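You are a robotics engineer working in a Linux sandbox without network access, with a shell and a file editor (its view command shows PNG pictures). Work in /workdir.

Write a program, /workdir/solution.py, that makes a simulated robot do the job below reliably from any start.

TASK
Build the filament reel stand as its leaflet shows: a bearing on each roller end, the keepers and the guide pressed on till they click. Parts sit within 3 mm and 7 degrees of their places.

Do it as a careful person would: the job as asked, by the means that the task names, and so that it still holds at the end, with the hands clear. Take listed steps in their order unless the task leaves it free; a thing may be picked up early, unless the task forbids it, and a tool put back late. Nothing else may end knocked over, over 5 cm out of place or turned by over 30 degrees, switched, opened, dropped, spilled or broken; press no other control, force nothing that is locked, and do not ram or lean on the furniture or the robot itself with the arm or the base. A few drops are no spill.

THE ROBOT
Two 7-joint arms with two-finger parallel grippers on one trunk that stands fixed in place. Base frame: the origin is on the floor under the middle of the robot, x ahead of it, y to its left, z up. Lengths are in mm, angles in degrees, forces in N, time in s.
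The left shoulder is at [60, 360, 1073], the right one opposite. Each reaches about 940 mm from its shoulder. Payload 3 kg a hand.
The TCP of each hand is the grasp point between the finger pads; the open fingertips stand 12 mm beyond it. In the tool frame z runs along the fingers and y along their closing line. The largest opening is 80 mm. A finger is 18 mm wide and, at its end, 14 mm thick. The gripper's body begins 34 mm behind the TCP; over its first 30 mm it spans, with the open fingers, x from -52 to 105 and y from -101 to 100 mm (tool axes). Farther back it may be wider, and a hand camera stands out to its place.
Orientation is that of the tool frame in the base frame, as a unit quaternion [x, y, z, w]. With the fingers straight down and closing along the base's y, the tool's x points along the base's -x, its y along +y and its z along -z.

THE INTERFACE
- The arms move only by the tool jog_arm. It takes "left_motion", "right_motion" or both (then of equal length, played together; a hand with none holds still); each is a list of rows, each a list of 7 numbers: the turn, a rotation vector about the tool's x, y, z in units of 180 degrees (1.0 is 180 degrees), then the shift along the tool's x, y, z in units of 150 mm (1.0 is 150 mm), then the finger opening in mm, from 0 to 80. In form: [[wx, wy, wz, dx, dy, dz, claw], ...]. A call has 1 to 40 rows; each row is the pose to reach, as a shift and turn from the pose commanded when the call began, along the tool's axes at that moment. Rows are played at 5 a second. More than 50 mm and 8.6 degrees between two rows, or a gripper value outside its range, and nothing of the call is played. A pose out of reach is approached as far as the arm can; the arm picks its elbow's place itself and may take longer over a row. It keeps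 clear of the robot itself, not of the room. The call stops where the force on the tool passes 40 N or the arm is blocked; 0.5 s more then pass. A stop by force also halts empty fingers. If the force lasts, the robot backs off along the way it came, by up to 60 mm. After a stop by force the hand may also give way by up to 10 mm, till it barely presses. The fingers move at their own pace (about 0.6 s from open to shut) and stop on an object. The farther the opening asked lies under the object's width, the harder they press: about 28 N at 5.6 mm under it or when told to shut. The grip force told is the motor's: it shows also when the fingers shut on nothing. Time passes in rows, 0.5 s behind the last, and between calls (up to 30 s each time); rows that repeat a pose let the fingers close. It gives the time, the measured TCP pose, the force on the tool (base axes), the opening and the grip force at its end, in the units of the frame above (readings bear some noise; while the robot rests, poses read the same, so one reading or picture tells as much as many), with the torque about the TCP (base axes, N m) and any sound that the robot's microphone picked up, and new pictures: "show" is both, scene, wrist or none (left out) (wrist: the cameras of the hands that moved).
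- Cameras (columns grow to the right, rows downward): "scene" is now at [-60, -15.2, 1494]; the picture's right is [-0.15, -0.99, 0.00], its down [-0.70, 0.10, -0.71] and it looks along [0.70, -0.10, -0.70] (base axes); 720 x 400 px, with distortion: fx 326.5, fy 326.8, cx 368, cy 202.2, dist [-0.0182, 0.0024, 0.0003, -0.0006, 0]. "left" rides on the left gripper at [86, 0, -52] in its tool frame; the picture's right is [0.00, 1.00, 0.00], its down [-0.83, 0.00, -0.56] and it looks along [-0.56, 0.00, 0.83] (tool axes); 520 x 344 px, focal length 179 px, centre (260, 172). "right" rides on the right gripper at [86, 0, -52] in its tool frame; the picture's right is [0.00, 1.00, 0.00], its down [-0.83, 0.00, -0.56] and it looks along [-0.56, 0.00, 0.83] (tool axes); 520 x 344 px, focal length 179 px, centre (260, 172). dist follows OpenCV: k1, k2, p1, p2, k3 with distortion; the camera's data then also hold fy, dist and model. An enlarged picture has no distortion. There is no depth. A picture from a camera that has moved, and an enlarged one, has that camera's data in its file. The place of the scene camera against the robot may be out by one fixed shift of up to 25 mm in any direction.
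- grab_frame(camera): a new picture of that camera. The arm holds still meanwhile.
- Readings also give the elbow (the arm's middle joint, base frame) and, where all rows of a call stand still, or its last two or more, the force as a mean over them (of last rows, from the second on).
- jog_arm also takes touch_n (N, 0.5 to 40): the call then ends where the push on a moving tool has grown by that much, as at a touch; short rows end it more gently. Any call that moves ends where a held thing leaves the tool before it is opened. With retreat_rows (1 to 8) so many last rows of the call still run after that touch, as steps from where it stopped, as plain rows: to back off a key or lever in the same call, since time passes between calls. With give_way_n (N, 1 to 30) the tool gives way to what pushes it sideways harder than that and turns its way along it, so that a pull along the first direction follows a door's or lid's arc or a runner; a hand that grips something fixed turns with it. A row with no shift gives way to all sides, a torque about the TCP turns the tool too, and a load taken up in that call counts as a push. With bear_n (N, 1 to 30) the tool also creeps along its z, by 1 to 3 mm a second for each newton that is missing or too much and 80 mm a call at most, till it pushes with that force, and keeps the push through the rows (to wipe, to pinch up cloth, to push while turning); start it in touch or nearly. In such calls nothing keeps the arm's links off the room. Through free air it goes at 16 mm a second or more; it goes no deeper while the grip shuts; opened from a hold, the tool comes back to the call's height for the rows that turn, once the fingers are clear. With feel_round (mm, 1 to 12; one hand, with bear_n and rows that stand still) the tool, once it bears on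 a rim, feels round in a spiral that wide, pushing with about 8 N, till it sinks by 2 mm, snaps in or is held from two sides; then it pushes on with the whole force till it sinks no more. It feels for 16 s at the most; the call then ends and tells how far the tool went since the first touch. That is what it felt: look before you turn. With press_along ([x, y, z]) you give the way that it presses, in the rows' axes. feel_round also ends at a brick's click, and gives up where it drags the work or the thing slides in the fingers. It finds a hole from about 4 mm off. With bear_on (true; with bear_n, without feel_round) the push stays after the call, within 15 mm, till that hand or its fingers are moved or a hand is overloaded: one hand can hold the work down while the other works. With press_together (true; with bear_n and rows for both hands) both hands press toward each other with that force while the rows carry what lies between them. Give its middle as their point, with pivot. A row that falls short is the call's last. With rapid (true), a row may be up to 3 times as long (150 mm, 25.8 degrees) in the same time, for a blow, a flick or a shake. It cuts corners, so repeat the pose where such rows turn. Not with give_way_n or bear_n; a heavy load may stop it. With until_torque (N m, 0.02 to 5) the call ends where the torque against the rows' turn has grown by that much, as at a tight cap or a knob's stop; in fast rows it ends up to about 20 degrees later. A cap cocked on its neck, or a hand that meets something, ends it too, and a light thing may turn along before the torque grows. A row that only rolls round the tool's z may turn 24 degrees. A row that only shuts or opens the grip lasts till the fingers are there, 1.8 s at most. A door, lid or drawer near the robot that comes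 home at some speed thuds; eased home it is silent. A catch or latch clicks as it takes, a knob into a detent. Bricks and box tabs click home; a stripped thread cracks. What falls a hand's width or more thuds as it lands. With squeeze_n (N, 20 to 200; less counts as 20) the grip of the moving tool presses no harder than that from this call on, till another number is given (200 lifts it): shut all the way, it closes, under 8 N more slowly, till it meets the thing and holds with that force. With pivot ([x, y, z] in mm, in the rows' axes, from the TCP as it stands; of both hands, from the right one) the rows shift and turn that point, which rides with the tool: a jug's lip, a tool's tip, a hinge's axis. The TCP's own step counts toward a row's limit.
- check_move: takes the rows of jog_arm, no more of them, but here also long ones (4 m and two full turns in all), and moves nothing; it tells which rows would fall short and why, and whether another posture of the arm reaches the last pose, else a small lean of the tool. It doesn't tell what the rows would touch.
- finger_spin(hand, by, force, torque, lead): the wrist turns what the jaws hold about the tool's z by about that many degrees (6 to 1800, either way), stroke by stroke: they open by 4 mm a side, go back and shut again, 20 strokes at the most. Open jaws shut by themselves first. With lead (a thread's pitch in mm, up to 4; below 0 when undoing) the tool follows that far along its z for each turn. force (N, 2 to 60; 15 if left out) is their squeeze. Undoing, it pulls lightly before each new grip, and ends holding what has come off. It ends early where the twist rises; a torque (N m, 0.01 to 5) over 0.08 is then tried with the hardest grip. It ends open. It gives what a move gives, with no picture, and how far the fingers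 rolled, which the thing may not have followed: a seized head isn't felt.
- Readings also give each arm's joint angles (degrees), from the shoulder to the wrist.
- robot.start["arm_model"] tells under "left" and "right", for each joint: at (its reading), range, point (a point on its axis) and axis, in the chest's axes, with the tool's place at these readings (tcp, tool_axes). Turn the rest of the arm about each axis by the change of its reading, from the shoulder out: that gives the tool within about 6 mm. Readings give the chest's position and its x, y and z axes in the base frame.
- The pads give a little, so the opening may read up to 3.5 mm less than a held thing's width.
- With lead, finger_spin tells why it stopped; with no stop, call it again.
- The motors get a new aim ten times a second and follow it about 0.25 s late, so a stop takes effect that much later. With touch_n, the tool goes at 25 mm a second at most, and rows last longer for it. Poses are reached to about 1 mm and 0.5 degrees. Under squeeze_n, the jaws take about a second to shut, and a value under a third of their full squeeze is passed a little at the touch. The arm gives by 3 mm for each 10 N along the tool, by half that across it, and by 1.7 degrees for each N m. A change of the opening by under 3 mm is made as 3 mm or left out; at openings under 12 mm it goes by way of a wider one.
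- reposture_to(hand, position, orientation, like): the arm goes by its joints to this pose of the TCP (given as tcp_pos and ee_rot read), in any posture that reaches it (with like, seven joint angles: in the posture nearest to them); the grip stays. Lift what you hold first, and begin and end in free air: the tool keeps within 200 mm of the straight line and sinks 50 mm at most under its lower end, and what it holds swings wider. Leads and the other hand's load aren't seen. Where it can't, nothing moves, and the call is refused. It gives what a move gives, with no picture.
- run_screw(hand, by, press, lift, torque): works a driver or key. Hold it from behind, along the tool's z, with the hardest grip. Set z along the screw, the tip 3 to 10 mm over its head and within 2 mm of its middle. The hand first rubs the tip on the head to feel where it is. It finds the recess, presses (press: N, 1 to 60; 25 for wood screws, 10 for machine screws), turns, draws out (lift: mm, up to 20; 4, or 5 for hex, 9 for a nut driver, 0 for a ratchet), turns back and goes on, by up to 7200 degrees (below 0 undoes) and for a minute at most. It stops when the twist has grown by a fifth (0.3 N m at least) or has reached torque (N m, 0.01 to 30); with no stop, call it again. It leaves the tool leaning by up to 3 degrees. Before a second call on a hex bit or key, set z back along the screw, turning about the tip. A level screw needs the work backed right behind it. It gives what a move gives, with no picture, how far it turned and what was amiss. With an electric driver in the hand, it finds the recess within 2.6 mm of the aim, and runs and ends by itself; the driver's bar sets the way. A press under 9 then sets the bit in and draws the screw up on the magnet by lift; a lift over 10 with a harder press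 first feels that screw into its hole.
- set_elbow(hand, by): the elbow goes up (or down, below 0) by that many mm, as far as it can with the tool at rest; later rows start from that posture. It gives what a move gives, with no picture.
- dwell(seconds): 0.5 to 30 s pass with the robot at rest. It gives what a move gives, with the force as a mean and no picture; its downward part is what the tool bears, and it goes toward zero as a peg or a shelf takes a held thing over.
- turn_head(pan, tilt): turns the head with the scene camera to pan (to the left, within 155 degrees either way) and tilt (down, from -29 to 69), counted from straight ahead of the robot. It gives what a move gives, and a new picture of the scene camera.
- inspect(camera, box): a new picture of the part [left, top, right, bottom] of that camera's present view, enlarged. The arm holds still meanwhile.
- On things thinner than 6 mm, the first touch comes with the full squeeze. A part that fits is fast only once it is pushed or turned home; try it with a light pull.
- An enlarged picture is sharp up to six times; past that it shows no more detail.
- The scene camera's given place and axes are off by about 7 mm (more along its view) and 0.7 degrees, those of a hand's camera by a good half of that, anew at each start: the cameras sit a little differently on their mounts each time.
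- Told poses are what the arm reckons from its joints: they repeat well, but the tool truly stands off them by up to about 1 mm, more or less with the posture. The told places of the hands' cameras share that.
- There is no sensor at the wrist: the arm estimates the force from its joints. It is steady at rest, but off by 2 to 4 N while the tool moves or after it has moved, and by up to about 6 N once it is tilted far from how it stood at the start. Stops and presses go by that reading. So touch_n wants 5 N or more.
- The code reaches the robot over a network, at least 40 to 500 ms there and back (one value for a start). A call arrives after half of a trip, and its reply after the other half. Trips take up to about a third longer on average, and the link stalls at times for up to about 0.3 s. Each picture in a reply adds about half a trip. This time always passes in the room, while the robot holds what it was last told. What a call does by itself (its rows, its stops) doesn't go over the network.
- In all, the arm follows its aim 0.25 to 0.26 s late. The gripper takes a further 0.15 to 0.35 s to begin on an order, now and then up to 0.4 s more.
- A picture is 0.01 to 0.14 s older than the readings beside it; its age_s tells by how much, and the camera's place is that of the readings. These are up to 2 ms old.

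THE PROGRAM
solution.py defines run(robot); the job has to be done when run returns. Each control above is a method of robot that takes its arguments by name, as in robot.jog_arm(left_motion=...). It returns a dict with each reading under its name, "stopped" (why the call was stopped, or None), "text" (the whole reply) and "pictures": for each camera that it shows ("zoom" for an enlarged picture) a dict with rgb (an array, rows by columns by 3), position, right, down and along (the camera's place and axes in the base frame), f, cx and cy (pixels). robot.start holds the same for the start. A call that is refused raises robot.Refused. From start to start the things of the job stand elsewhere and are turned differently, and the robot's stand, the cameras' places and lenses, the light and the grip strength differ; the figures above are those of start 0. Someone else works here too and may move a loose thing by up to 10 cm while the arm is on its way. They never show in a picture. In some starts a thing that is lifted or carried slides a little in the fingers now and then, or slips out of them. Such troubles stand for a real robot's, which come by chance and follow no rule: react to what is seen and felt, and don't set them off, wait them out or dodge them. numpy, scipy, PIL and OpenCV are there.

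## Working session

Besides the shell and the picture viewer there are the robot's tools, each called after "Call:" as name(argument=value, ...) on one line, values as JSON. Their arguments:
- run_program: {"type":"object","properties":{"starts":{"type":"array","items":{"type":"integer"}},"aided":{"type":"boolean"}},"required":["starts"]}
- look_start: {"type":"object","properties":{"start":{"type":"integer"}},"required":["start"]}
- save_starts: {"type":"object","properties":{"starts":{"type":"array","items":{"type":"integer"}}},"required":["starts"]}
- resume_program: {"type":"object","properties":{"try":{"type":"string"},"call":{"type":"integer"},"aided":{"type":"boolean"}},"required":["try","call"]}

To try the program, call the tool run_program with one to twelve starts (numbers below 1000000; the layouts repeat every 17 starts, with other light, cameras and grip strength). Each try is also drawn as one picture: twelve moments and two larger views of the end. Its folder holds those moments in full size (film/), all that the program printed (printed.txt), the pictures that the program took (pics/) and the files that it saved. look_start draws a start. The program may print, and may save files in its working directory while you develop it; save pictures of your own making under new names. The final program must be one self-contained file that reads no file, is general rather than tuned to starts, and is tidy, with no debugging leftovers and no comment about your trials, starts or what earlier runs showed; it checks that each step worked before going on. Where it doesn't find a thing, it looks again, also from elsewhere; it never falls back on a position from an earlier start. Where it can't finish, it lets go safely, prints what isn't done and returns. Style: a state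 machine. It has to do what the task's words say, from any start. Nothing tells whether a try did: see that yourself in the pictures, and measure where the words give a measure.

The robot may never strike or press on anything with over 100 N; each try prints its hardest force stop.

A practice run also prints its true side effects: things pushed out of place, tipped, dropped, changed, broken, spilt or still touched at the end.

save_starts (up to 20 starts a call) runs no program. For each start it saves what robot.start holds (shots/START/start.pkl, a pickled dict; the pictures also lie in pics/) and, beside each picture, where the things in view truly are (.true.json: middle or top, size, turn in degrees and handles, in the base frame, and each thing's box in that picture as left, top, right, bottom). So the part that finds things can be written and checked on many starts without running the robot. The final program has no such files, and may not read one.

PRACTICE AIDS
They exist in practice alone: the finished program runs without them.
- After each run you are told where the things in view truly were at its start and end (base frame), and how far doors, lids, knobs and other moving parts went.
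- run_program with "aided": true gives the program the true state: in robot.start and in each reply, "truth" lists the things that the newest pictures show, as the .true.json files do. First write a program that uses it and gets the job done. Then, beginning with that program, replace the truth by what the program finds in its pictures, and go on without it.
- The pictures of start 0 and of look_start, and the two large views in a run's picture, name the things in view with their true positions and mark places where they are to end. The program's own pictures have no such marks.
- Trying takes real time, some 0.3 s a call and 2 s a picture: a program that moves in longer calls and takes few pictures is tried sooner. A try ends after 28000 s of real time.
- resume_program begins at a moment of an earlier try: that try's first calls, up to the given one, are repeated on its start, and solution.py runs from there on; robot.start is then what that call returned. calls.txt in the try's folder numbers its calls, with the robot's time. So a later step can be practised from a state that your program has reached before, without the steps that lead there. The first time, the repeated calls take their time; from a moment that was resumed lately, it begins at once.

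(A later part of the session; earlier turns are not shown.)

```bash
cd /workdir && cat src/j_work.py src/k_main.py
```

```text
# ---------------------------------------------------------------- handling the parts

FIRM_TOUCH = 11
LIGHT_TOUCH = 7
DITHERS = [(0, 0), (1, 0), (-1, 0), (0, 1), (0, -1), (2, 0), (-2, 0)]


def lower_onto(hand, tool):
    """Lowers the open fingers round a part."""
    if hand.aim[2, 3] > tool[2, 3] + 30:
        hand.through(shift(z=hand.aim[2, 3] - tool[2, 3]) @ tool, shift(z=26) @ tool)
    if hand.go(tool, 5, touch_n=FIRM_TOUCH):
        raise Setback("the fingers met something on their way down")


def feel_for(hand, tool):
    """Lowers the shut fingers until they touch a part, about at this pose."""
    hand.opening = 0.0
    hand.through(shift(z=hand.aim[2, 3] - tool[2, 3]) @ tool, shift(z=18) @ tool, pace=15)
    if not (hand.go(shift(z=4) @ tool, 4, touch_n=FIRM_TOUCH)
            or hand.go(shift(z=-8) @ tool, 1.1, touch_n=LIGHT_TOUCH)):
        raise Setback("no part was felt")


def close_on(hand, thing, grasp, opening=0):
    def holds():
        least = 0.7 * grasp.width if grasp.on_edges else grasp.width
        return least - 2.3 < hand.width + 1 < grasp.width + 2.3 + 2 * grasp.on_edges

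    hand.grip(opening, gently=thing.seat is not None)
    if not holds() or grasp.on_edges:
        hand.play([hand.aim] * 3)
    note("closed", hand.width)
    if not holds():
        raise Setback(f"the fingers did not close well on the {thing.kind.name}")
    hand.load = Load(thing, grasp, inverse(grasp.pose), hand.width)


def take_part(plan):
    hand = plan.hand
    hand.grip(plan.grasp.width + SPARE_OPENING + 25 * abs(plan.tool[2, 1]) * bool(plan.grasp.tips))
    lower_onto(hand, plan.tool)
    close_on(hand, plan.thing, plan.grasp)


def take_bearing(room, plan):
    """Feels for the bearing's top, then pinches its upper rim with the corners of the pads."""
    hand, thing = plan.hand, plan.thing
    feel_for(hand, shift(z=CORNER_BITE) @ plan.tool)
    level_felt = hand.pose[2, 3] - hand.offset[2] - CORNER_BITE
    note("felt", level_felt - plan.tool[2, 3])
    hand.back_off(7 * UP, 4)
    hand.grip(plan.grasp.width + SPARE_OPENING)
    if abs(level_felt + hand.offset[2] - plan.tool[2, 3]) > 3.5 or not locate(room, hand, thing):
        raise Setback("the bearing is not where it seemed to be")
    tool = plan.tool
    tool[2, 3] = level_felt + hand.offset[2]
    hand.go(tool, 3)
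    for _ in range(3):
        excess = hand.pose[2, 3] - tool[2, 3]
        note("~excess", excess)
        if abs(excess) < 0.45:
            break
        hand.through(shift(z=3) @ hand.aim, shift(z=-excess / 2) @ hand.aim, pace=3)
    close_on(hand, thing, plan.grasp, plan.grasp.width - 5)
    hand.go(shift(z=12) @ hand.aim, 3)


def put_down(room, plan):
    """Lowers the load until it stands on its spot, and lets it go."""
    hand, thing = plan.hand, plan.thing

    def tool(up):
        return shift(z=up) @ plan.spot @ plan.place.twin @ inverse(hand.load.hold)

    hand.go(tool(45), 15)
    fit_load(room, hand, hand.look(thing.corners, margin=14))
    hand.go(tool(35), 10)
    if not hand.go(tool(5), 4, touch_n=FIRM_TOUCH):
        hand.go(tool(-6), 1.3, touch_n=LIGHT_TOUCH)
    note("stood", hand.pose[2, 3] - tool(0)[2, 3])
    let_go(hand, unit(UP - hand.aim[:3, 2]))


def let_go(hand, way_out=UP):
    hand.grip(min(80, hand.width + SPARE_OPENING), gently=True)
    hand.back_off(45 * way_out, 12)
    hand.grip(80)


def sight_seat(room, plan, far_view):
    """The pose that the held part is to get, as the parts that take it show it from close by."""
    hand, kind = plan.hand, plan.thing.kind
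    goal = Thing(kind, room.base.pose @ plan.seat @ plan.place.twin)
    tool = goal.pose @ inverse(hand.load.hold)
    aside = unit(tool[:3, 1] * (1, 1, 0))
    aside *= np.sign(aside @ (room.base.middle - goal.middle))
    hand.go(shift(*22 * aside * (kind not in (POST, GUIDE)) + (kind.entry + 13) * UP) @ tool, 20)
    view = hand.look(np.vstack([goal.corners, plan.thing.corners]), margin=22)
    check_load(room, hand, view)
    near = cKDTree(goal.cloud)
    takers = [part for part in room.stand if near.query(part.cloud)[0].min() < 4]
    base = fit_stand(room, [far_view, view], takers, 1.5, goal.middle)
    if base is None:
        base = fit_stand(room, [view], takers, 4, goal.middle)
    if base is None:
        raise Setback(f"the seat of the {kind.name} is not seen")
    return base @ plan.seat


def press_home(hand, kind):
    """Presses the held part down; tells whether it clicked, if it is one that does."""
    for _ in range(2 if kind.clicks else kind.press > 0):
        if not hand.clicked:
            hand.press(kind.press)
            note("pressed", hand.pose[2, 3], hand.clicked)
    return hand.clicked or not kind.clicks


def seat_from_above(room, plan, far_view):
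    """Lines the held part up by sight, lowers it into its seat and presses it home."""
    hand, kind = plan.hand, plan.thing.kind
    goal = sight_seat(room, plan, far_view)
    outward, hand.clicked = goal[:3, 1] * (kind is KEEPER), False
    for dither in DITHERS:
        tool = shift(*0.4 * outward) @ goal @ plan.place.twin @ inverse(hand.load.hold)
        tool = shift(*apply(turn(z=heading(tool[:3, 1]) - 90), (*dither, 0))) @ tool
        hand.through(shift(z=kind.entry + 11) @ tool, shift(z=kind.entry + 4) @ tool, pace=10)
        hand.go(shift(z=-2.5) @ tool, 2, touch_n=LIGHT_TOUCH)
        note("touch", hand.pose[2, 3] - tool[2, 3], hand.pose[2, 3])
        is_in = hand.pose[2, 3] - tool[2, 3] < (4 if kind.clicks else 3)
        if is_in and press_home(hand, kind):
            return let_go(hand)
        hand.back_off((kind.entry + 4 if is_in else 5) * UP, 3)
        if is_in:
            break
    raise Setback(f"the {kind.name} does not go home")


def sight_pin(room, plan, goal):
    """The bearing's goal, moved across its axis to where the roller's pin is seen, and the view."""
    hand = plan.hand
    view = hand.look(np.vstack([apply(goal, BEARING.shape.corners), plan.thing.corners]))
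    check_load(room, hand, view)
    fit = Fit([(view, PIN_TIP)], goal, flat_spread(1, 0.01), goal, [plan.thing.solid], 4000)
    note("pin", fit)
    return (fit.pose if fit.merit > 0.5 else None), view


def is_on_pin(room, plan, goal):
    """Whether the pin fills the held bearing's bore, so that no blue of the cheek shows in it."""
    pin, view = sight_pin(room, plan, goal)
    bore = apply(plan.thing.pose, circles([3, 3.3, 3.6], 3.4).tails)
    blue = view.read(view.painted("blue", room.wood), bore).mean()
    note("miss", blue, *([] if pin is None else [place_of(inverse(pin) @ plan.thing.pose), place_of(inverse(goal) @ plan.thing.pose)]))
    return pin is not None and blue < 0.08 and length((inverse(pin) @ plan.thing.pose)[:2, 3]) < 1.4


def seat_bearing(room, plan):
    """Lines the bearing up with the roller's pin by sight, starts it on and pushes it flush."""
    hand = plan.hand

    def tool(out, up=0.5):
        return shift(z=up) @ goal @ shift(z=out) @ inverse(hold)

    for _ in range(4):
        goal, hold = room.base.pose @ plan.seat @ plan.place.twin, hand.load.hold
        for stops in ([(22, 30), (13, 16)], [(13,), (10.5,)]):
            hand.through(*[tool(*stop) for stop in stops], pace=12)
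            pin, hold = sight_pin(room, plan, goal)[0], hand.load.hold
            goal = goal if pin is None else pin
        if pin is not None:
            hand.through(tool(12.5), tool(9), tool(2.2), pace=1.7)
            if is_on_pin(room, plan, goal):
                break
        hand.go(tool(13), 3)
        hand.go(lifted(room, hand, tool(22)))
        locate_stand(room, hand)
    else:
        raise Setback("the bearing does not go onto its pin")
    hand.go(tool(1.2), 1)
    hand.grip(29.5, gently=True)
    hand.through(*guarding_way(room, plan, hand.aim), pace=0.8)
    push_flush(hand, goal, shift(z=CORNER_BITE) @ plan.grasp.pose)


def push_flush(hand, pose, grip):
    """Pushes the bearing at this pose into its pocket, and goes to where it can be seen."""
    def tool(out, up=0.5):
        return shift(z=up) @ pose @ shift(z=out) @ grip

    if hand.go(tool(8), 5, touch_n=FIRM_TOUCH):
        raise Setback("the fingers met something beside the stand")
    hand.grip(0)
    hand.go(tool(-1.2), 1.6, touch_n=FIRM_TOUCH)
    hand.play(line(hand.aim, tool(3), 0.9) + line(tool(3), tool(9), 3)
              + line(tool(9), tool(16, 38), 12))
    hand.grip(60)


def drag_stand(room, plan):
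    """Slides the stand over the table by one of its parts."""
    hand = plan.hand
    take_part(plan)
    grip = inverse(levelled(room.base.pose, TABLE)) @ hand.aim
    path = [pose @ grip for pose in plan.path]
    try:
        if hand.play(line(hand.aim, path[0], 8, 4) + path[1:], touch_n=20):
            hand.go(levelled(hand.aim @ inverse(grip), TABLE) @ grip, 4)
    finally:
        hand.load, plan.thing.lost = None, False
        room.move_stand(levelled(hand.pose @ inverse(grip), TABLE))
    let_go(hand)


def rake_part(plan):
    """Bears lightly on a part with the shut fingertips, and slides it along."""
    hand = plan.hand
    feel_for(hand, plan.tool)
    grip = inverse(plan.thing.pose) @ hand.aim
    pull = place_of(plan.path[-1]) - place_of(plan.thing.pose)
    hand.play([hand.aim] * 3 + line(hand.aim, shift(*pull[:2]) @ hand.aim, 5), bear_n=8,
              press_along=(-UP @ hand.aim[:3, :3]).tolist())
    hand.aim, plan.thing.pose = hand.pose, hand.pose @ inverse(grip)
    hand.back_off(40 * UP, 8)
    hand.grip(80)


# ---------------------------------------------------------------- the job, as a state machine

PARKS = {"left": shift(400, 500, 1130) @ DOWN, "right": shift(340, -360, 1280) @ DOWN}
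LOOKOUTS = [("right", shift(620, -190, 1040) @ DOWN),
            ("left", shift(630, 50, 1000) @ DOWN),
            ("right", shift(700, -330, 980) @ turn(z=90) @ DOWN),
            ("right", shift(690, -150, 990) @ turn(z=170) @ DOWN),
            ("left", shift(680, 120, 980) @ turn(z=-90) @ DOWN)]
MOST_SETBACKS = 30
MOST_PLANS_PER_PART = 14
MOST_DEAD_ENDS = 3
MOST_TRIES_PER_GRIP = 4
MOST_PUSHES = 3


class Job:
    """Each state is a method that returns the next state."""

    def __init__(self, robot):
        self.troubles = Setback, robot.Refused
        self.hands = [Hand(robot, side) for side in ("right", "left")]
        self.room = self.plan = None
        self.setbacks = self.plans = self.dead_ends = 0
        self.pushes = collections.Counter()
        self.untouched = True
        self.dice = np.random.default_rng(0)

    def run(self):
        state = self.start
        while state:
            try:
                note("== " + state.__name__, self)
                state = state()
            except self.troubles as trouble:
                print("Setback:", trouble)
                self.setbacks += 1
                state = self.recover if self.setbacks < MOST_SETBACKS else self.finish

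    def hand(self, side):
        return next(hand for hand in self.hands if hand.side == side)

    def bring(self, hand, target, joints=None):
        """Parks the other hand, and brings this one above the target."""
        for other in self.hands:
            if other is not hand and max(apart(other.aim, PARKS[other.side])) > 5:
                travel(self.room, other, PARKS[other.side])
        travel(self.room, hand, target, joints)
        if not hand.load:
            hand.grip(80)
            if not hand.calibrated:
                hand.calibrate()

    def examine(self, kind, points, hints, known=None):
        """Looks at these points from two sides for a part, which then replaces the known one."""
        room, views = self.room, []
        hand, stations = plan_look(room, self.hands, points, self.dice)
        for station in stations:
            self.bring(hand, station)
            views.append(hand.look(points, margin=14))
        if known:
            room.forget(known)
        if views and (thing := spot(room, kind, views, points, hints)):
            settle(thing)
            room.adopt(thing)

    def start(self):
        for side, target in (("left", PARKS["left"]), LOOKOUTS[0]):
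            hand = self.hand(side)
            if not hand.swing(target, hand.chain.solve(target)):
                hand.go(target)
            hand.calibrate()
        near_view = hand.overview()
        hand.go(shift(x=100) @ hand.aim)
        self.room = Room(near_view, hand.overview())
        return self.survey

    def survey(self):
        """Looks over the table, from one place after another while a part is missing."""
        room, examined = self.room, []
        for side, target in LOOKOUTS:
            hand = self.hand(side)
            self.bring(hand, target)
            overview = hand.overview()
            if room.stand:
                locate_stand(room, hand)
            forget_moved(room, overview)
            if self.untouched:
                search(room, hand, overview)
            while not self.untouched and (lead := next_lead(room, overview, examined)):
                self.examine(*lead)
            if not room.missing():
                break
        return self.choose

    def choose(self):
        """Plans the leaflet's next step, or a move that makes it possible."""
        room = self.room
        kind, seats = room.next_step()
        self.plans, self.untouched = self.plans + 1, False
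        if kind is None or self.plans > MOST_PLANS_PER_PART or self.dead_ends >= MOST_DEAD_ENDS:
            return self.finish
        parts = room.loose(kind) if room.stand else []
        if plan := next(filter(None, plans_for(room, self.hands, parts, seats)), None):
            self.dead_ends = 0
            return self.adopt(plan)
        self.dead_ends += 1
        for part in parts:
            part.lost = True
        raise Setback(f"no {kind.name} is found that can be fitted")

    def adopt(self, plan):
        """Makes this the present plan; the state with which it begins."""
        self.plan = plan
        if plan.path:
            return self.rake if plan.thing.seat is None else self.drag
        if plan.thing.kind is KEEPER and plan.seat is not None and not plan.hand.load:
            return self.push_bearings
        return self.take

    def push_bearings(self):
        """Before a keeper goes on, pushes its two bearings flush and looks that they are there."""
        room = self.room
        for bearing in room.of_kind(BEARING):
            if bearing.seat[1, 3] * self.plan.seat[1, 3] < 0 or self.pushes[bearing] >= MOST_PUSHES:
                continue
            if push := plan_push(room, self.hands, bearing):
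                self.pushes[bearing] += 1
                hand, before = push.hand, bearing.pose @ shift(z=16) @ push.pick.grip
                if any(np.greater(apart(hand.aim, before), (130, 9))):
                    self.bring(hand, before, push.pick.joints)
                hand.go(shift(z=38) @ before)
                locate_stand(room, hand)
                hand.grip(0)
                push_flush(hand, bearing.pose, push.pick.grip)
                if not confirm_seat(room, hand, bearing, bearing.seat):
                    raise Setback("a bearing has left its pocket")
        return self.take

    def approach(self):
        """Goes above the plan's part and looks at it; the state to go on with if it has moved."""
        plan, expected = self.plan, self.plan.thing.pose
        self.bring(plan.hand, plan.tool, plan.pick.joints)
        if not locate(self.room, plan.hand, plan.thing):
            return self.review
        distance, angle = apart(expected, plan.thing.pose)
        return self.choose if distance > 8 or angle > 12 else None

    def take(self):
        """Picks up the plan's part, unless it is in the hand already."""
        room, plan = self.room, self.plan
        try:
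            if not plan.hand.load:
                if state := self.approach():
                    return state
                take_bearing(room, plan) if plan.grasp.by_corner else take_part(plan)
        except Setback:
            room.failures.update([plan.grasp, (plan.hand, plan.thing.kind)])
            plan.thing.lost = True
            raise
        return self.set_down if plan.seat is None else self.fit

    def rake(self):
        if state := self.approach():
            return state
        self.plan.thing.lost = True
        rake_part(self.plan)
        return self.review

    def drag(self):
        room, plan = self.room, self.plan
        self.bring(plan.hand, plan.tool, plan.pick.joints)
        if not locate_stand(room, plan.hand):
            return self.survey
        caught = list(filter(room.is_in_window, room.things))
        for part in caught:
            part.lost = True
        drag_stand(room, plan)
        return self.choose if locate_stand(room, plan.hand) and not caught else self.survey

    def set_down(self):
        plan = self.plan
        self.bring(plan.hand, plan.spot @ plan.place.grip, plan.place.joints)
        plan.thing.lost = True
        put_down(self.room, plan)
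        return self.review

    def review(self):
        """Looks how the plan's part lies now."""
        thing = self.plan.thing
        around = np.vstack([thing.cloud + offset for offset in rectangle(12, 12, 0)])
        self.examine(thing.kind, around, [thing.pose], known=thing)
        return self.survey if thing.kind in self.room.missing() else self.choose

    def fit(self):
        room, plan = self.room, self.plan
        hand, thing, goal = plan.hand, plan.thing, room.base.pose @ plan.seat
        hand.load.tries += 1
        approach = goal @ shift(z=22) if thing.kind is BEARING else goal
        self.bring(hand, approach @ plan.place.grip, plan.place.joints)
        view = hand.look(np.vstack([thing.corners, room.base.corners]), margin=12)
        check_load(room, hand, view)
        if not locate_stand(room, hand, view):
            raise Setback("the stand is not where it was")
        if thing.kind is BEARING:
            seat_bearing(room, plan)
        else:
            seat_from_above(room, plan, view)
        if not confirm_seat(room, hand, thing, plan.seat):
            raise Setback(f"the {thing.kind.name} does not sit in its place")
        self.plans = 0
        return self.choose

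    def recover(self):
        """Gets the hands clear. A held part is tried again or set down; else all is surveyed."""
        room = self.room
        for hand in self.hands if room else []:
            if not hand.load and lifted(room, hand, hand.aim)[2, 3] > hand.aim[2, 3] + 3:
                let_go(hand)
            hand.back_off(place_of(lifted(room, hand, hand.aim)) - place_of(hand.aim), 10)
            if load := hand.load:
                seats = room.free_seats(load.thing.kind)
                is_spent = load.has_slid or load.tries >= MOST_TRIES_PER_GRIP
                may_retry = load.grasp.seats and not is_spent
                plan = (may_retry and plan_seating(room, [as_held(hand)], seats)
                        or plan_release(room, self.hands, hand))
                return self.adopt(plan) if plan else self.finish
        return self.survey if room else self.start

    def finish(self):
        """Sets down what a hand still holds, takes the hands away, and tells what is left."""
        room = self.room
        for hand in self.hands if room else []:
            try:
                if hand.load and (plan := plan_release(room, [], hand)):
                    travel(room, hand, plan.spot @ plan.place.grip, plan.place.joints)
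                    put_down(room, plan)
                elif not hand.load and hand.opening < 50:
                    let_go(hand)
                travel(room, hand, PARKS[hand.side])
            except self.troubles as trouble:
                print("Could not park:", trouble)
        fitted = collections.Counter(part.kind for part in (room.stand if room else []))
        left = [f"{len(seats) - fitted[kind]} x {kind.name}" for kind, seats in STEPS
                if fitted[kind] < len(seats)]
        print("Not done, still to be fitted: " + ", ".join(left) if left else "The stand is built.")


def run(robot):
    Job(robot).run()
```

```bash
cd /workdir && cat src/g_room.py src/h_find.py
```

```text
# ---------------------------------------------------------------- what stands on the table

@dataclass(eq=False)
class Thing:
    """A part or a board. A fitted part also has its seat, in the base's frame."""
    kind: Kind
    pose: np.ndarray
    seat: np.ndarray = None
    lost: bool = False

    @property
    def solid(self):
        return self.kind.shape, self.pose

    @property
    def cloud(self):
        return apply(self.pose, self.kind.shape.cloud)

    @property
    def corners(self):
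        return apply(self.pose, self.kind.shape.corners)

    @property
    def middle(self):
        return apply(self.pose, self.kind.shape.middle)


def level_match(own, seen):
    """The level pose that best lays the points own (x, y) on seen, and the worst miss."""
    own, seen = np.array(own) @ (1, 1j), np.array(seen) @ (1, 1j)
    angle = np.angle(np.vdot(own - own.mean(), seen - seen.mean()))
    offsets = seen - own * np.exp(1j * angle)
    pose = shift(offsets.mean().real, offsets.mean().imag, TABLE) @ turn(z=np.degrees(angle))
    return pose, np.abs(offsets - offsets.mean()).max()


class Room:
    """The things found so far, the table's edges, and the leaflet that stands behind the kit."""

    MAP = np.dstack([*np.mgrid[440:1120:5, -760:520:5], np.full((136, 256), TABLE)])
    LEAFLET_LEAN = 0.32
    LEFT_END = 380

    def __init__(self, near_view, far_view):
        """Takes the table's edges from one overview, and the leaflet's foot from another."""
        self.things, self.last_seen, self.failures = [], {}, collections.Counter()
        x, y = self.MAP[:, 0, 0], self.MAP[0, :, 1]
        rows, columns = (x > 570) & (x < 850), np.abs(y + 100) < 350
        self.wood = np.median(near_view.read(near_view.tints, self.MAP[np.outer(rows, columns)]), 0)
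        wooden = self.table_top(near_view)
        self.front = np.median(x[wooden.argmax(0)][columns])
        self.right = np.median(y[wooden.argmax(1)][rows])
        broad = grown(grown(~self.table_top(far_view), -9), 9)
        broad &= np.outer(x > 800, y > self.right + 20)
        paper = grown(broad & self.mapped(far_view, "plain"), -1)
        paper[-1] = True
        feet, aside = x[paper.argmax(0)] - 8, np.abs(y - y[:, None])
        self.back = (feet + np.maximum(0.4 * aside, 2 * aside - 70)).min(1)

    @property
    def leaflet(self):
        foot = level(np.c_[self.back, self.MAP[0, :, 1]][::2], TABLE)
        return np.vstack([foot + (self.LEAFLET_LEAN * z, 0, z) for z in range(0, 280, 10)])

    def before_leaflet(self, points):
        return np.interp(points[..., 1], self.MAP[0, :, 1], self.back) - points[..., 0]

    def mapped(self, view, colour):
        painted = view.painted(colour, self.wood) & ~view.silhouette(view.covers, 4)
        return view.frames(self.MAP) & view.read(painted, self.MAP)

    def table_top(self, view):
        return blobs(grown(grown(self.mapped(view, "wood"), -1), 1), 0)[0]

    def on_table(self, points, margin=0.0):
        x, y = points[..., 0], points[..., 1]
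        inside = (x > self.front + margin) & (y > self.right + margin) & (y < self.LEFT_END)
        return inside & (self.before_leaflet(points) > margin)

    def of_kind(self, kind):
        return [thing for thing in self.things if thing.kind is kind]

    def loose(self, kind):
        return [thing for thing in self.of_kind(kind) if thing.seat is None]

    def others(self, thing):
        return [other for other in self.things if other is not thing]

    def missing(self):
        return [kind for kind, count in COUNTS.items() if len(self.of_kind(kind)) < count]

    def forget(self, thing):
        self.things, self.last_seen[thing.kind] = self.others(thing), thing.pose

    def adopt(self, thing):
        """Takes in a part that was found. One that clicks counts as fitted only by its click."""
        if thing.kind is BASE:
            thing.seat = turn()
        elif not thing.kind.clicks:
            for seat, twin in itertools.product(self.free_seats(thing.kind), thing.kind.twins):
                distance, angle = apart(self.base.pose @ seat, thing.pose @ twin)
                if distance < 2.8 and angle < (10 if thing.kind.is_round else 6):
                    thing.seat = seat
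        self.things.append(thing)
        self.make_room_for(thing)

    def make_room_for(self, thing):
        """The leaflet's foot is known only roughly, but it cannot lie before a part's far side."""
        foot = thing.cloud[thing.cloud[:, 2] < TABLE + 5]
        self.back = self.back - max(-12, self.before_leaflet(foot).min(initial=2) - 2)

    @property
    def base(self):
        return self.of_kind(BASE)[0]

    @property
    def stand(self):
        return [thing for thing in self.things if thing.seat is not None]

    def move_stand(self, pose):
        for thing in self.stand:
            thing.pose = pose @ thing.seat

    def is_in_window(self, thing):
        """Whether a loose part lies on the table within the opening of the base."""
        x, y, _ = np.abs(apply(inverse(self.base.pose), thing.middle))
        return thing.seat is None and x < 62 and y < 26 and thing.cloud[:, 2].min() < TABLE + 4

    def next_step(self):
        """The first kind of part that is not yet all fitted, and its free seats."""
        for kind, seats in STEPS:
            free = [seat for seat in seats if not any(t.seat is seat for t in self.things)]
            if free:
                return kind, free
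        return None, []

    def free_seats(self, kind):
        due, seats = self.next_step()
        return seats if kind is due and self.stand else []

    def covers(self, things):
        """What may hide these things."""
        return [other.solid for other in self.things if other.kind.colour and other not in things
                and length(other.middle - things[0].middle) < 220]

    def place_boards(self):
        """Tells where the wooden boards lie from the parts that they carry."""
        for board, perches in PERCHES.items():
            carried = {kind: [t.pose[:2, 3] for t in self.loose(kind)
                              if abs(t.pose[2, 3] - TABLE - kind.perch) < 4] for kind in perches}
            seen = sum(carried.values(), [])
            if len(seen) < min(5, sum(map(len, perches.values()))):
                continue
            orders = [itertools.permutations(perches[kind], len(carried[kind])) for kind in perches]
            matches = [level_match(sum(order, ()), seen) for order in itertools.product(*orders)]
            pose, miss = min(matches, key=lambda match: match[1])
            if miss < 10:
                self.things = [t for t in self.things if t.kind is not board] + [Thing(board, pose)]


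# ---------------------------------------------------------------- finding the parts

def postures(kind, turns):
    """The part in these turns, at all headings that look different."""
    for lying in turns:
        for yaw in np.arange(0, 360, 7.5 if length(kind.size) > 100 else 22.5):
            pose = turn(z=yaw) @ lying
            if yaw and (kind.is_round and lying[2, 2] > 0.9
                        or any(np.allclose(pose, lying @ twin) for twin in kind.twins)):
                break
            yield pose


def usual_postures(kind):
    return [shift(z=TABLE + kind.perch) @ pose if kind.perch else kind.lying(pose)
            for pose in postures(kind, kind.stances[:1])]


def any_postures(kind):
    return [kind.lying(pose, TABLE + floor) for floor in (0, 10, 22, 42, 52)
            for pose in postures(kind, kind.stances[:1] + kind.tumbles)]


@functools.cache
def lookalikes(kind):
    """The turns of a part that leave its bulk about where it was."""
    cloud, found = kind.shape.cloud, [turn()]
    about, tree = shift(*cloud.mean(0)), cKDTree(cloud)
    for step in Rotation.create_group("O").as_rotvec(degrees=True)[:0 if kind.is_round else None]:
        flip = about @ turn(*step) @ inverse(about)
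        is_new = all(apart(flip, known @ twin)[1] > 1 for known in found for twin in kind.twins)
        if is_new and tree.query(apply(flip, cloud))[0].mean() < 3.2:
            found.append(flip)
    return found


def guesses(kind, views, masks, tried):
    """The few poses in which a part lies best within the masks and along the pictures' edges."""
    softs = [cv2.blur(mask.astype(np.float32), (5, 5)) for mask in masks]
    inside = views[0].hull(views[0].grid[masks[0]])
    pitch = max(2, int(np.sqrt(inside.sum() * len(views) / 450)))
    pixels = views[0].grid[::pitch, ::pitch][inside[::pitch, ::pitch]]
    filled = []
    for posture in tried:
        middle = apply(posture, kind.shape.middle)
        offsets = views[0].on_level(pixels, middle[2]) - middle
        skins = offsets[:, None] + apply(posture, kind.shape.skin)
        fills = np.mean([view.read(soft, skins).mean(1) for view, soft in zip(views, softs)], 0)
        best = np.argsort(-fills)[:60]
        filled.append((fills[best], offsets[best], posture))
    rated = []
    for fills, offsets, posture in sorted(filled, key=lambda entry: -entry[0][0])[:40 * len(views)]:
        poses = np.array([shift(*offset) @ posture for offset in offsets])
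        outlines = [Outline(view, kind.shape, poses[0], (), 50) for view in views]
        if fills[0] > 0.4 and all(outline.pixel_length > 30 for outline in outlines):
            merits = fills - 0.7 * np.mean([o.misfits(poses, 2 * pitch + 4) for o in outlines], 0)
            rated.append((merits.max(), poses[merits.argmax()]))
    return [pose for _, pose in sorted(rated, key=lambda pair: -pair[0])[:8]]


def flat_spread(doubt, twist):
    """The spread of a thing that keeps its height and its level."""
    return doubt, doubt, 0.1, 0.1, 0.1, twist


def unexplained(room, view, colour):
    """The pixels of this colour on the table that belong to no known part."""
    known = [thing.solid for thing in room.things
             if thing.kind.colour == colour or thing.kind.colour and colour == "plain"]
    mask = view.painted(colour, room.wood) & ~view.silhouette(known + view.covers, view.focal / 90)
    if colour == "plain":
        mask &= ~grown(view.painted("blue", room.wood), 2)
    height = TABLE if colour == "plain" else TABLE + 15
    return mask & room.on_table(view.on_level(view.grid, height), 4)


def patches(room, overview, colour, near):
    """The unexplained patches of a colour, as pixels; large ones and those near a place first."""
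    found = [overview.grid[patch]
             for patch in blobs(grown(unexplained(room, overview, colour), 1), 20)]
    return sorted(found, key=lambda pixels: length(
        overview.on_level(pixels.mean(0), TABLE)[:2] - near[:2]) - len(pixels) / 3)


def spot(room, kind, views, points, hints=()):
    """The part of this kind that lies among these points, or None.

    One view finds a part that stands as usual; two find it however it lies.
    """
    masks = [unexplained(room, view, kind.colour)
             & grown(view.hull(view.pixels(points)), view.focal / 70) for view in views]
    masks, place = [grown(grown(mask, -1), 1) for mask in masks], points.mean(0)
    paints = [grown(view.painted(kind.colour, room.wood), 1) for view in views]
    covers = room.covers([Thing(kind, shift(*place))])
    area = masks[0].sum() * (length(place - views[0].eye) / views[0].focal) ** 2
    tried = usual_postures(kind) if len(views) == 1 else any_postures(kind)
    starts = list(hints)
    if area > 0.5 * np.prod(np.sort(kind.size)[::2]):
        starts += guesses(kind, views, masks, tried)

    def rated(guess):
        if len(views) == 1:
            spread, frame, effort = flat_spread(3, 450 / length(kind.size)), None, 1500
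        else:
            arms = np.hypot(np.roll(kind.size, 1), np.roll(kind.size, 2))
            spread, effort = (2.5, 2.5, 2.5, *np.clip(300 / arms, 4, 12)), 6000
            frame = guess @ shift(*kind.shape.middle)
        fit = Fit([(view, kind.shape) for view in views], guess, spread, frame, covers, effort)
        thing, skin = Thing(kind, fit.pose), apply(fit.pose, kind.shape.skin)
        fill = np.concatenate([view.read(paint, skin[view.shows(skin, covers)])
                               for view, paint in zip(views, paints)] + [[0, 0]]).mean()
        share = np.mean([view.silhouette([thing.solid])[mask].sum() / (mask.sum() + 200)
                         for view, mask in zip(views, masks)])
        fits_in = thing.cloud[:, 2].min() > TABLE - 5 and all(
            length(other.middle - thing.middle) > 6 for other in room.of_kind(kind))
        note("~spot " + kind.name, fit, fill, share)
        return (fit.score + 0.5 * (fill + share)) * (fits_in and fill > 0.5), fit.score, thing

    ratings = [rated(guess) for guess in starts]
    if ratings and len(views) > 1:
        best = max(ratings, key=lambda rating: rating[0])[2]
        ratings += [rated(best.pose @ flip) for flip in lookalikes(kind)]
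    total, score, thing = max(ratings, key=lambda rating: rating[0], default=(0, 0, None))
    note("spot " + kind.name, total, score, *([thing.middle, thing.pose[2, :3]] if thing else []))
    return thing if score > 0.5 and total > 1.2 else None


def settle(thing):
    """Takes a part that lies all but flat on a side, or all but on the table, to lie quite so."""
    up = max([*thing.pose[:3, :3].T, *-thing.pose[:3, :3].T], key=lambda axis: axis[2])
    about = shift(*thing.middle)
    flat = about @ turn(*np.degrees(np.cross(up, UP))) @ inverse(about) @ thing.pose
    if length(Thing(thing.kind, flat).cloud - thing.cloud).max() < 1.2 + max(thing.kind.size) / 150:
        thing.pose = flat
    if thing.cloud[:, 2].min() < TABLE + 2.5:
        thing.pose = thing.kind.lying(thing.pose)


def search(room, hand, overview):
    """Looks closely at the unexplained patches of an overview for parts that stand as usual."""
    for colour in ("blue", "orange", "plain"):
        for pixels in patches(room, overview, colour, WORKPLACE)[:16]:
            kinds = [kind for kind in room.missing() if kind.colour == colour]
            if not kinds:
                break
            points = overview.on_level(pixels, TABLE)
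            view = hand.look(points)
            for kind in kinds:
                while kind in room.missing() and (thing := spot(room, kind, [view], points)):
                    room.adopt(thing)
    room.place_boards()


def next_lead(room, overview, examined):
    """A missing kind, points not yet examined where it may be, and poses to try there; or None."""
    for kind in room.missing():
        last = room.last_seen.get(kind, shift(*WORKPLACE))
        seats = [room.base.pose @ seat for seat in room.free_seats(kind)]
        leads = [np.vstack([overview.on_level(pixels, TABLE + z) for z in (0, 30)])
                 for pixels in patches(room, overview, kind.colour, place_of(last))[:7]]
        leads[1:1] = [Thing(kind, seat).cloud for seat in seats
                      if length((seat - last)[:2, 3]) < 60]
        for points in leads:
            middle, area = points.mean(0), cKDTree(points[:, :2])
            if all(other is not kind or length(place - middle) > 12 for other, place in examined):
                examined.append((kind, middle))
                return kind, points, [pose for pose in [last, *seats]
                                      if area.query(Thing(kind, pose).middle[:2])[0] < 25]
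    return None


def forget_moved(room, overview):
    """Drops the loose parts that the overview does not show where they were."""
    for thing in [thing for thing in room.things if thing.lost]:
        room.forget(thing)
    for thing in [thing for thing in room.things if thing.kind.colour and thing.seat is None]:
        skin = apply(thing.pose, thing.kind.shape.skin)
        skin = skin[overview.shows(skin, room.covers([thing]))]
        painted = grown(overview.painted(thing.kind.colour, room.wood), 2)
        if len(skin) > 15 and overview.read(painted, skin).mean() < 0.75:
            note("forgets " + thing.kind.name, overview.read(painted, skin).mean())
            room.forget(thing)


def locate(room, hand, thing):
    """Corrects the pose of a loose part from close by; tells whether it is still there."""
    kind, covers, about = thing.kind, room.covers([thing]), shift(*thing.middle)
    view = hand.look_at(thing)
    spread = flat_spread(3, 250 / length(np.ptp(thing.corners, axis=0)[:2]).clip(38))
    poses = [thing.pose @ flip for flip in lookalikes(kind)]
    fit = max((Fit([(view, kind.shape)], pose, spread, about, covers, 5000)
               for pose in poses if np.allclose(pose[2, :3], thing.pose[2, :3], atol=0.03)),
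              key=lambda fit: fit.merit)
    note("locate " + kind.name, fit)
    thing.lost = fit.merit < (0.42 if kind is BEARING else 0.5)
    thing.pose = thing.pose if thing.lost else fit.pose
    return not thing.lost


def fit_stand(room, views, parts, doubt, centre):
    """The base's pose as these parts of the stand show it near the centre, or None."""
    shape = Group([(part.kind.shape, part.seat) for part in parts])
    fit = Fit([(view, shape) for view in views], levelled(room.base.pose, TABLE),
              (doubt, doubt, 0.35, 0.15, 0.15, doubt / 2.5), shift(*centre), room.covers(parts),
              1500 * int(doubt))
    note("stand", fit)
    return fit.pose if fit.merit > 0.42 else None


def locate_stand(room, hand, view=None):
    """Finds the stand again; tells whether it is about where it was."""
    before, centre = room.base.pose, room.base.middle
    pose = fit_stand(room, [view or hand.look(room.base.corners, 14)], room.stand, 4, centre)
    if pose is None:
        rough = fit_stand(room, [hand.overview()], room.stand, 40, centre)
        if rough is not None:
            room.move_stand(rough)
            view = hand.look(room.base.corners, 14)
            pose = fit_stand(room, [view], room.stand, 4, room.base.middle)
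    room.move_stand(before if pose is None else pose)
    room.base.lost = pose is None and len(room.stand) == 1
    return pose is not None and max(apart(before, pose)) < 8


def fit_load(room, hand, view):
    """Corrects how the held part sits between the fingers; tells whether it was seen there."""
    load = hand.load
    if load.grasp.by_corner:
        shape, frame = SEAL, load.thing.pose
        spreads = [(2, 2, 0.01, 0.01, 0.01, 0.01)]
    else:
        shape, frame = load.thing.kind.shape, hand.pose
        spreads = [(1, 0.3, 0.7, 0.2, 1.2, 0.2), (5, 0.3, 4, 0.3, 12, 0.3), (3, 1, 3, 8, 4, 8)]
        if load.grasp.on_edges:
            spreads[0] = (1, 0.4, 0.8, 3, 1.2, 3)
    best = None
    for spread in spreads:
        if not best or best.merit < 0.7:
            fit = Fit([(view, shape)], load.thing.pose, spread, frame, room.covers([load.thing]))
            best = fit if not best or fit.merit > best.merit + 0.05 else best
    note("load " + load.thing.kind.name, best)
    if best.merit > 0.42:
        load.hold, load.thing.pose = inverse(hand.pose) @ best.pose, best.pose
    return best.merit > 0.42


def check_load(room, hand, view):
    if not fit_load(room, hand, view):
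        raise Setback(f"the {hand.load.thing.kind.name} is not seen in the fingers")


def confirm_seat(room, hand, thing, seat):
    """Looks whether a part that was let go sits in its seat. One that has clicked does."""
    kind, thing.pose = thing.kind, room.base.pose @ seat
    view = hand.look_at(thing)
    base = fit_stand(room, [view], room.stand, 3, thing.middle)
    goal, sights = thing.pose if base is None else base @ seat, [(view, kind.shape)]
    fit = Fit(sights, goal, (0.6, 0.6, 0.4, 1, 1, 1), None, room.covers([thing]), 2000)
    if fit.score < 0.55:
        wide = Fit(sights, goal, (3, 3, 4, 6, 6, 4), None, room.covers([thing]))
        fit = wide if wide.merit > max(0.55, fit.merit + 0.15) else fit
    note("sits " + kind.name, fit)
    distance, angle = apart(goal, fit.pose)
    thing.lost = not (kind.clicks or fit.score > 0.42 and distance < 2.8 and angle < 6)
    thing.seat = None if thing.lost else seat
    return not thing.lost
```

```bash
cd /workdir && cat src/f_hand.py; cat exp/p4.py; cat exp/r5.py; cat exp/t5.py
```

```text
# ---------------------------------------------------------------- one hand with its camera

class Setback(Exception):
    """Something did not go as planned."""


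PALM = [((-22, -103, -55), (22, 103, -34)), ((-28, -103, -160), (28, 103, -55)),
        ((-45, -45, -160), (45, 45, -100)), ((-53, -20, -86), (-22, 20, -37)),
        ((28, -13, -92), (100, 13, -70)), ((79, -14, -75), (106, 14, -47))]
FINGER = [((-8.8, 0, -6), (8.8, 15, 12)), ((-10, 8, -16), (10, 22, -6)),
          ((-11, 13, -34), (11, 28, -16))]
FINGER_EDGES = np.array([
    [(7.52, 2, 10.5), (7.52, 11, 10.6)], [(8.69, 9.39, 8), (8.7, 9.37, -4.9)],
    [(8.6, 14.27, 8), (8.55, 14.38, -4.5)], [(8.71, 0.6, -5.52), (8.71, 7.5, -5.52)],
    [(-8.7, 1.5, -5.6), (-8.7, 7, -5.6)], [(8.65, 15.52, -5.61), (9.89, 23.65, -19.72)],
    [(-9.21, 8.22, -6.34), (-9.99, 13.32, -15.14)], [(8, 7.98, -5.94), (-8, 7.98, -5.94)],
    [(8.78, 8.3, -6.46), (9.98, 16.23, -20.32)]])


def both_fingers(pairs, opening):
    """Pairs of points on one finger, as they lie on both fingers at this opening."""
    one = np.array(pairs, float) + (0, opening / 2, 0)
    return np.vstack([one, one * (1, -1, 1)])


def finger_boxes(opening):
    return np.sort(both_fingers(FINGER, opening), axis=1)


def camera_pose(picture):
    return pose_from([picture["right"], picture["down"], picture["along"]], picture["position"])


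@dataclass
class Load:
    """A thing in the fingers; hold is its pose in the tool's frame."""
    thing: "Thing"
    grasp: Grasp
    hold: np.ndarray
    width: float
    tries: int = 0
    has_slid: bool = False


class Hand:
    """Moves one arm. aim is where the tool is sent, pose is where it is measured."""

    def __init__(self, robot, side):
        start = robot.start
        self.robot, self.side = robot, side
        self.chain = Chain(start["arm_model"][side],
                           pose_from(start["chest axes"], start["chest position"]))
        self.load = None
        self.clicked = self.calibrated = False
        self.offset, self.sightings = np.zeros(3), 0
        self.read(start)
        self.aim, self.opening = self.pose, min(self.width, 80.0)
        picture = start["pictures"][side]
        self.mount = self.told_mount = inverse(self.pose) @ camera_pose(picture)
        self.lens = View(picture, np.eye(4))

    def read(self, reply):
        def own(name):
            return reply[f"{self.side}_{name}"]

        axes = Rotation.from_quat(own("ee_rot")).as_matrix().T
        self.measure(pose_from(axes, own("tcp_pos") + self.offset))
        self.joints, self.width = np.array(own("joint angles")), own("opening")
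        self.stopped, self.told, self.sighted = reply.get("stopped"), reply.get("text", ""), False
        self.clicked |= any(text.startswith("heard") and ("snap" in text or "click" in text)
                            for text in self.told.splitlines())

    def measure(self, pose):
        self.pose = pose
        if self.load:
            self.load.thing.pose = pose @ self.load.hold

    def play(self, poses, openings=(), **options):
        """Goes through these poses; tells whether a touch ended the move."""
        openings = iter(openings)
        for first in range(0, len(poses), 40):
            batch = poses[first:first + 40]
            rows = [np.r_[turn_of(move) / 180, place_of(move) / 150, next(openings, self.opening)]
                    for move in inverse(self.aim) @ np.array(batch)]
            motion = {f"{self.side}_motion": np.array(rows).tolist()}
            self.read(self.robot.jog_arm(**motion, **options))
            self.arrive(batch[-1], may_stop=bool(options))
            if self.stopped:
                return True
        return False

    def arrive(self, target, may_stop=False):
        fell_short = "out of reach" in self.told
        self.aim = self.pose if self.stopped or fell_short else target
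        if self.load:
            self.check_grip()
        if self.stopped and not may_stop:
            raise Setback(self.stopped)
        if fell_short and max(apart(self.pose, target)) > 4:
            raise Setback(f"the {self.side} arm falls short of its goal")

    def check_grip(self):
        load = self.load
        if self.width < self.opening + 1.5:
            load.thing.lost, self.load = True, None
            raise Setback(f"the {load.thing.kind.name} left the {self.side} hand")
        if abs(self.width - load.width) > 3 and not load.has_slid:
            load.has_slid = True
            raise Setback(f"the {load.thing.kind.name} has slid in the {self.side} hand")

    def go(self, target, pace=25.0, **options):
        return self.play(line(self.aim, target, pace), **options)

    def through(self, *stops, pace=25.0):
        self.play([pose for a, b in zip([self.aim, *stops], stops) if max(apart(a, b)) > 0.01
                   for pose in line(a, b, pace)])

    def back_off(self, offset, pace):
        """Leaves a contact. The arm first has to unbend, so it may take more than one move."""
        target = shift(*offset) @ self.aim
        for _ in range(3):
            self.go(target, pace)
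            self.aim, self.sightings = self.pose, 0
            if apart(self.pose, target)[0] < 3:
                break

    def press(self, force):
        self.aim = self.pose
        self.play([self.aim] * 6, bear_n=force, give_way_n=4,
                  press_along=(-UP @ self.pose[:3, :3]).tolist())
        self.aim = self.pose

    def grip(self, opening, gently=False):
        """Moves the fingers; gently, they go in small steps that jolt nothing."""
        if opening > self.width:
            self.load = None
        if opening != self.opening:
            count = max(1, int(abs(opening - self.opening) / 3) * gently)
            steps, self.opening = np.linspace(self.opening, opening, count + 1)[1:], float(opening)
            self.play([self.aim] * count, steps)

    def swing(self, target, joints, stride=65):
        """Goes by the joints, in stages, to this posture; tells whether the robot found a way."""
        count = int((np.abs(joints - self.joints) * ([1] * 6 + [0.75])).max() / stride) + 1
        stages = np.linspace(self.joints, joints, count + 1)[1:]
        for stage, pose in zip(stages, [self.chain.forward(j)[0] for j in stages[:-1]] + [target]):
            try:
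                self.read(self.robot.reposture_to(
                    hand=self.side, position=(place_of(pose) - self.offset).tolist(),
                    orientation=Rotation.from_matrix(pose[:3, :3]).as_quat().tolist(),
                    like=stage.tolist()))
            except self.robot.Refused:
                note("refused", place_of(self.pose), place_of(pose), self.joints, stage)
                return stride > 25 and self.swing(target, joints, 25)
            self.sightings = 0
            self.arrive(pose)
        return True

    def look(self, points, margin=6.0):
        """An enlarged view of these points, with a margin in pixels of the whole picture."""
        eye, whole = self.pose @ self.mount, self.lens.size
        pixels = np.clip(self.lens.pixels(apply(inverse(eye), points)), 0, whole)
        share = np.clip(((np.ptp(pixels, axis=0) + 2 * margin) / whole).max(), 1 / 6, 1)
        corner = (pixels.min(0) + pixels.max(0) - share * whole) / 2
        corner = np.clip(corner, 0, (1 - share) * whole)
        return self.picture(corner, corner + share * whole)

    def look_at(self, thing):
        """An enlarged view of a thing with about a finger's width round it."""
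        distance = length(thing.middle - place_of(self.pose @ self.mount))
        return self.look(thing.corners, margin=20 * self.lens.focal / distance)

    def overview(self):
        return self.picture((0, 0), self.lens.size)

    def picture(self, corner, far_corner):
        """Takes a view. Its camera's place tells the tool's pose better than the readings do."""
        box = np.r_[corner, far_corner].round().astype(int).tolist()
        picture = self.robot.inspect(camera=self.side, box=box)["pictures"]["zoom"]
        pose = camera_pose(picture) @ inverse(self.told_mount)
        if not self.sighted:
            self.sighted, self.sightings = True, min(self.sightings + 1, 5)
            self.offset = self.offset + (place_of(pose) - place_of(self.pose)) / self.sightings
            self.aim = shift(*(place_of(pose) - place_of(self.aim)) / self.sightings) @ self.aim
        self.measure(pose)
        boxes = [*finger_boxes(self.width + 1) + [(-0.7, 0, -0.7), (0.7, 0, 0)],
                 ((-24, -103, -50), (24, 103, -33))]
        gripper = Shape([face for low, high in boxes for face in block(*zip(low, high))])
        return View(picture, pose @ self.mount, [(gripper, pose)])

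    def calibrate(self):
        """Finds where the camera really sits, from how it sees the open fingers."""
        self.grip(80)
        sights = []
        for edges in np.split(both_fingers(FINGER_EDGES, self.width), 2):
            view = self.look(apply(self.pose, edges[:5].reshape(-1, 3)), margin=22)
            view.pose, view.eye, view.covers = self.mount, place_of(self.mount), []
            sights.append((view, Wires(edges)))
        fit = Fit(sights, np.eye(4), (4.5, 4.5, 4.5, 0.5, 0.5, 0.5), effort=30000)
        note("calibrate", fit)
        if fit.score > 0.65:
            self.mount, self.calibrated = inverse(fit.pose) @ self.mount, True
exec(open('/workdir/exp/p1.py').read())
def case(s,pose,n=3,kind=BEARING):
    room,hands=setup(s)
    while room.next_step()[0] is not kind or len(room.loose(kind))>COUNTS[kind]-n: step(room,hands)
    th=room.loose(kind)[0];room.forget(th);th=Thing(kind,pose(room) if callable(pose) else pose);b=room.back.min();room.adopt(th)
    out=f'{s} {th.middle.round()} back+{room.back.min()-b:.0f}:';t0=time.time()
    for it in range(9):
        if room.next_step()[0] is not kind: break
        out+=step(room,hands)
        if 'STUCK' in out: break
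    print(out,f'{time.time()-t0:.0f}s',flush=True);return room,hands,th
if 'p4.py' in sys.argv[0]:
    case(12,shift(876,-7,743.4))
    for t in (40,48,58): case(10,shift(747,81,750)@turn(z=4)@turn(x=t))
def draw(room,th=None,name=''):
    im=np.full((420,640,3),255,np.uint8)
    def px(p): return np.c_[(250-p[:,1])*0.85,(980-p[:,0])*0.85].astype(int)
    for t in room.things:
        for x,y in px(t.cloud): cv2.circle(im,(int(x),int(y)),1,(0,0,255) if t is th else (200,80,0) if t.seat is not None else (90,90,90),-1)
    for x,y in px(room.leaflet[:128]): cv2.circle(im,(int(x),int(y)),2,(0,160,0),-1)
    cv2.line(im,(0,int((980-room.front)*.85)),(640,int((980-room.front)*.85)),(0,160,0));cv2.putText(im,name,(3,16),0,.6,(0,0,0))
    return im
import sys; sys.path.insert(0,'/workdir/tools')
from replay import *
G=replay(sys.argv[1],int(sys.argv[2])); G.pop('print'); exec(open('/workdir/src/i_plan.py').read(),G); globals().update(G)
job=DEV['job'];room=job.room;hands=job.hands
src=open('/workdir/exp/p1.py').read(); exec(src[src.index('def step'):src.index("if 'p1.py'")])
for i in range(int(sys.argv[3])):
    t=time.time();print(step(room,hands),round(time.time()-t))

def go_on(job):
    rng = np.random.default_rng(int(abs(job.hands[0].pose[:3, 3].sum()) * 1000 + job.hands[0].lens.rgb.sum()))
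    todo = TODO(rng); fit = job.fit
    def release(hand, way, text):
        thing = hand.load.thing; hand.load = None; thing.lost = True; hand.opening = 50.0
        hand.play([shift(*way * k) @ hand.aim for k in (1, 2, 3, 4)]); hand.play([hand.aim] * 5)
        raise Setback(f'(test drop {thing.kind.name} {text})')
    def fit_():
        plan = job.plan; hand = plan.hand; own = todo.get(plan.thing.kind.name)
        d = own.pop(0) if own and not hand.load.tries else None
        if d == 'window':
            k = plan.thing.kind; T = hand.aim.copy()
            if k is POST: T = T @ turn(y=-35 if angle_between(T[:3, 2], -UP) > 25 else 35)
            T = shift(*(apply(job.room.base.pose, (rng.uniform(-15, 15), rng.uniform(-8, 8), 0)) - Thing(k, T @ hand.load.hold).middle)[:2]) @ T
            job.bring(hand, T); release(hand, np.zeros(3), d)
        if d:
            swing = hand.swing
            def swing_(target, joints, *a):
                del hand.swing
                q = hand.joints + d * (joints - hand.joints); T = hand.chain.forward(q)[0]
                swing(T, q); release(hand, unit((target - T)[:3, 3] * (1, 1, 0)) * rng.uniform(2, 16), round(d, 2))
            hand.swing = swing_
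        return fit()
    fit_.__name__ = 'fit'; job.fit = fit_
    job.run()
def TODO(rng):
    s = lambda: rng.uniform(0.1, 0.95)
    return {'bearing': [s(), None, s(), None, 'window' if rng.random() < .5 else s()], 'post': ['window'] * int(rng.random() < .5), 'guide': ['window'] * int(rng.random() < .5)}
```

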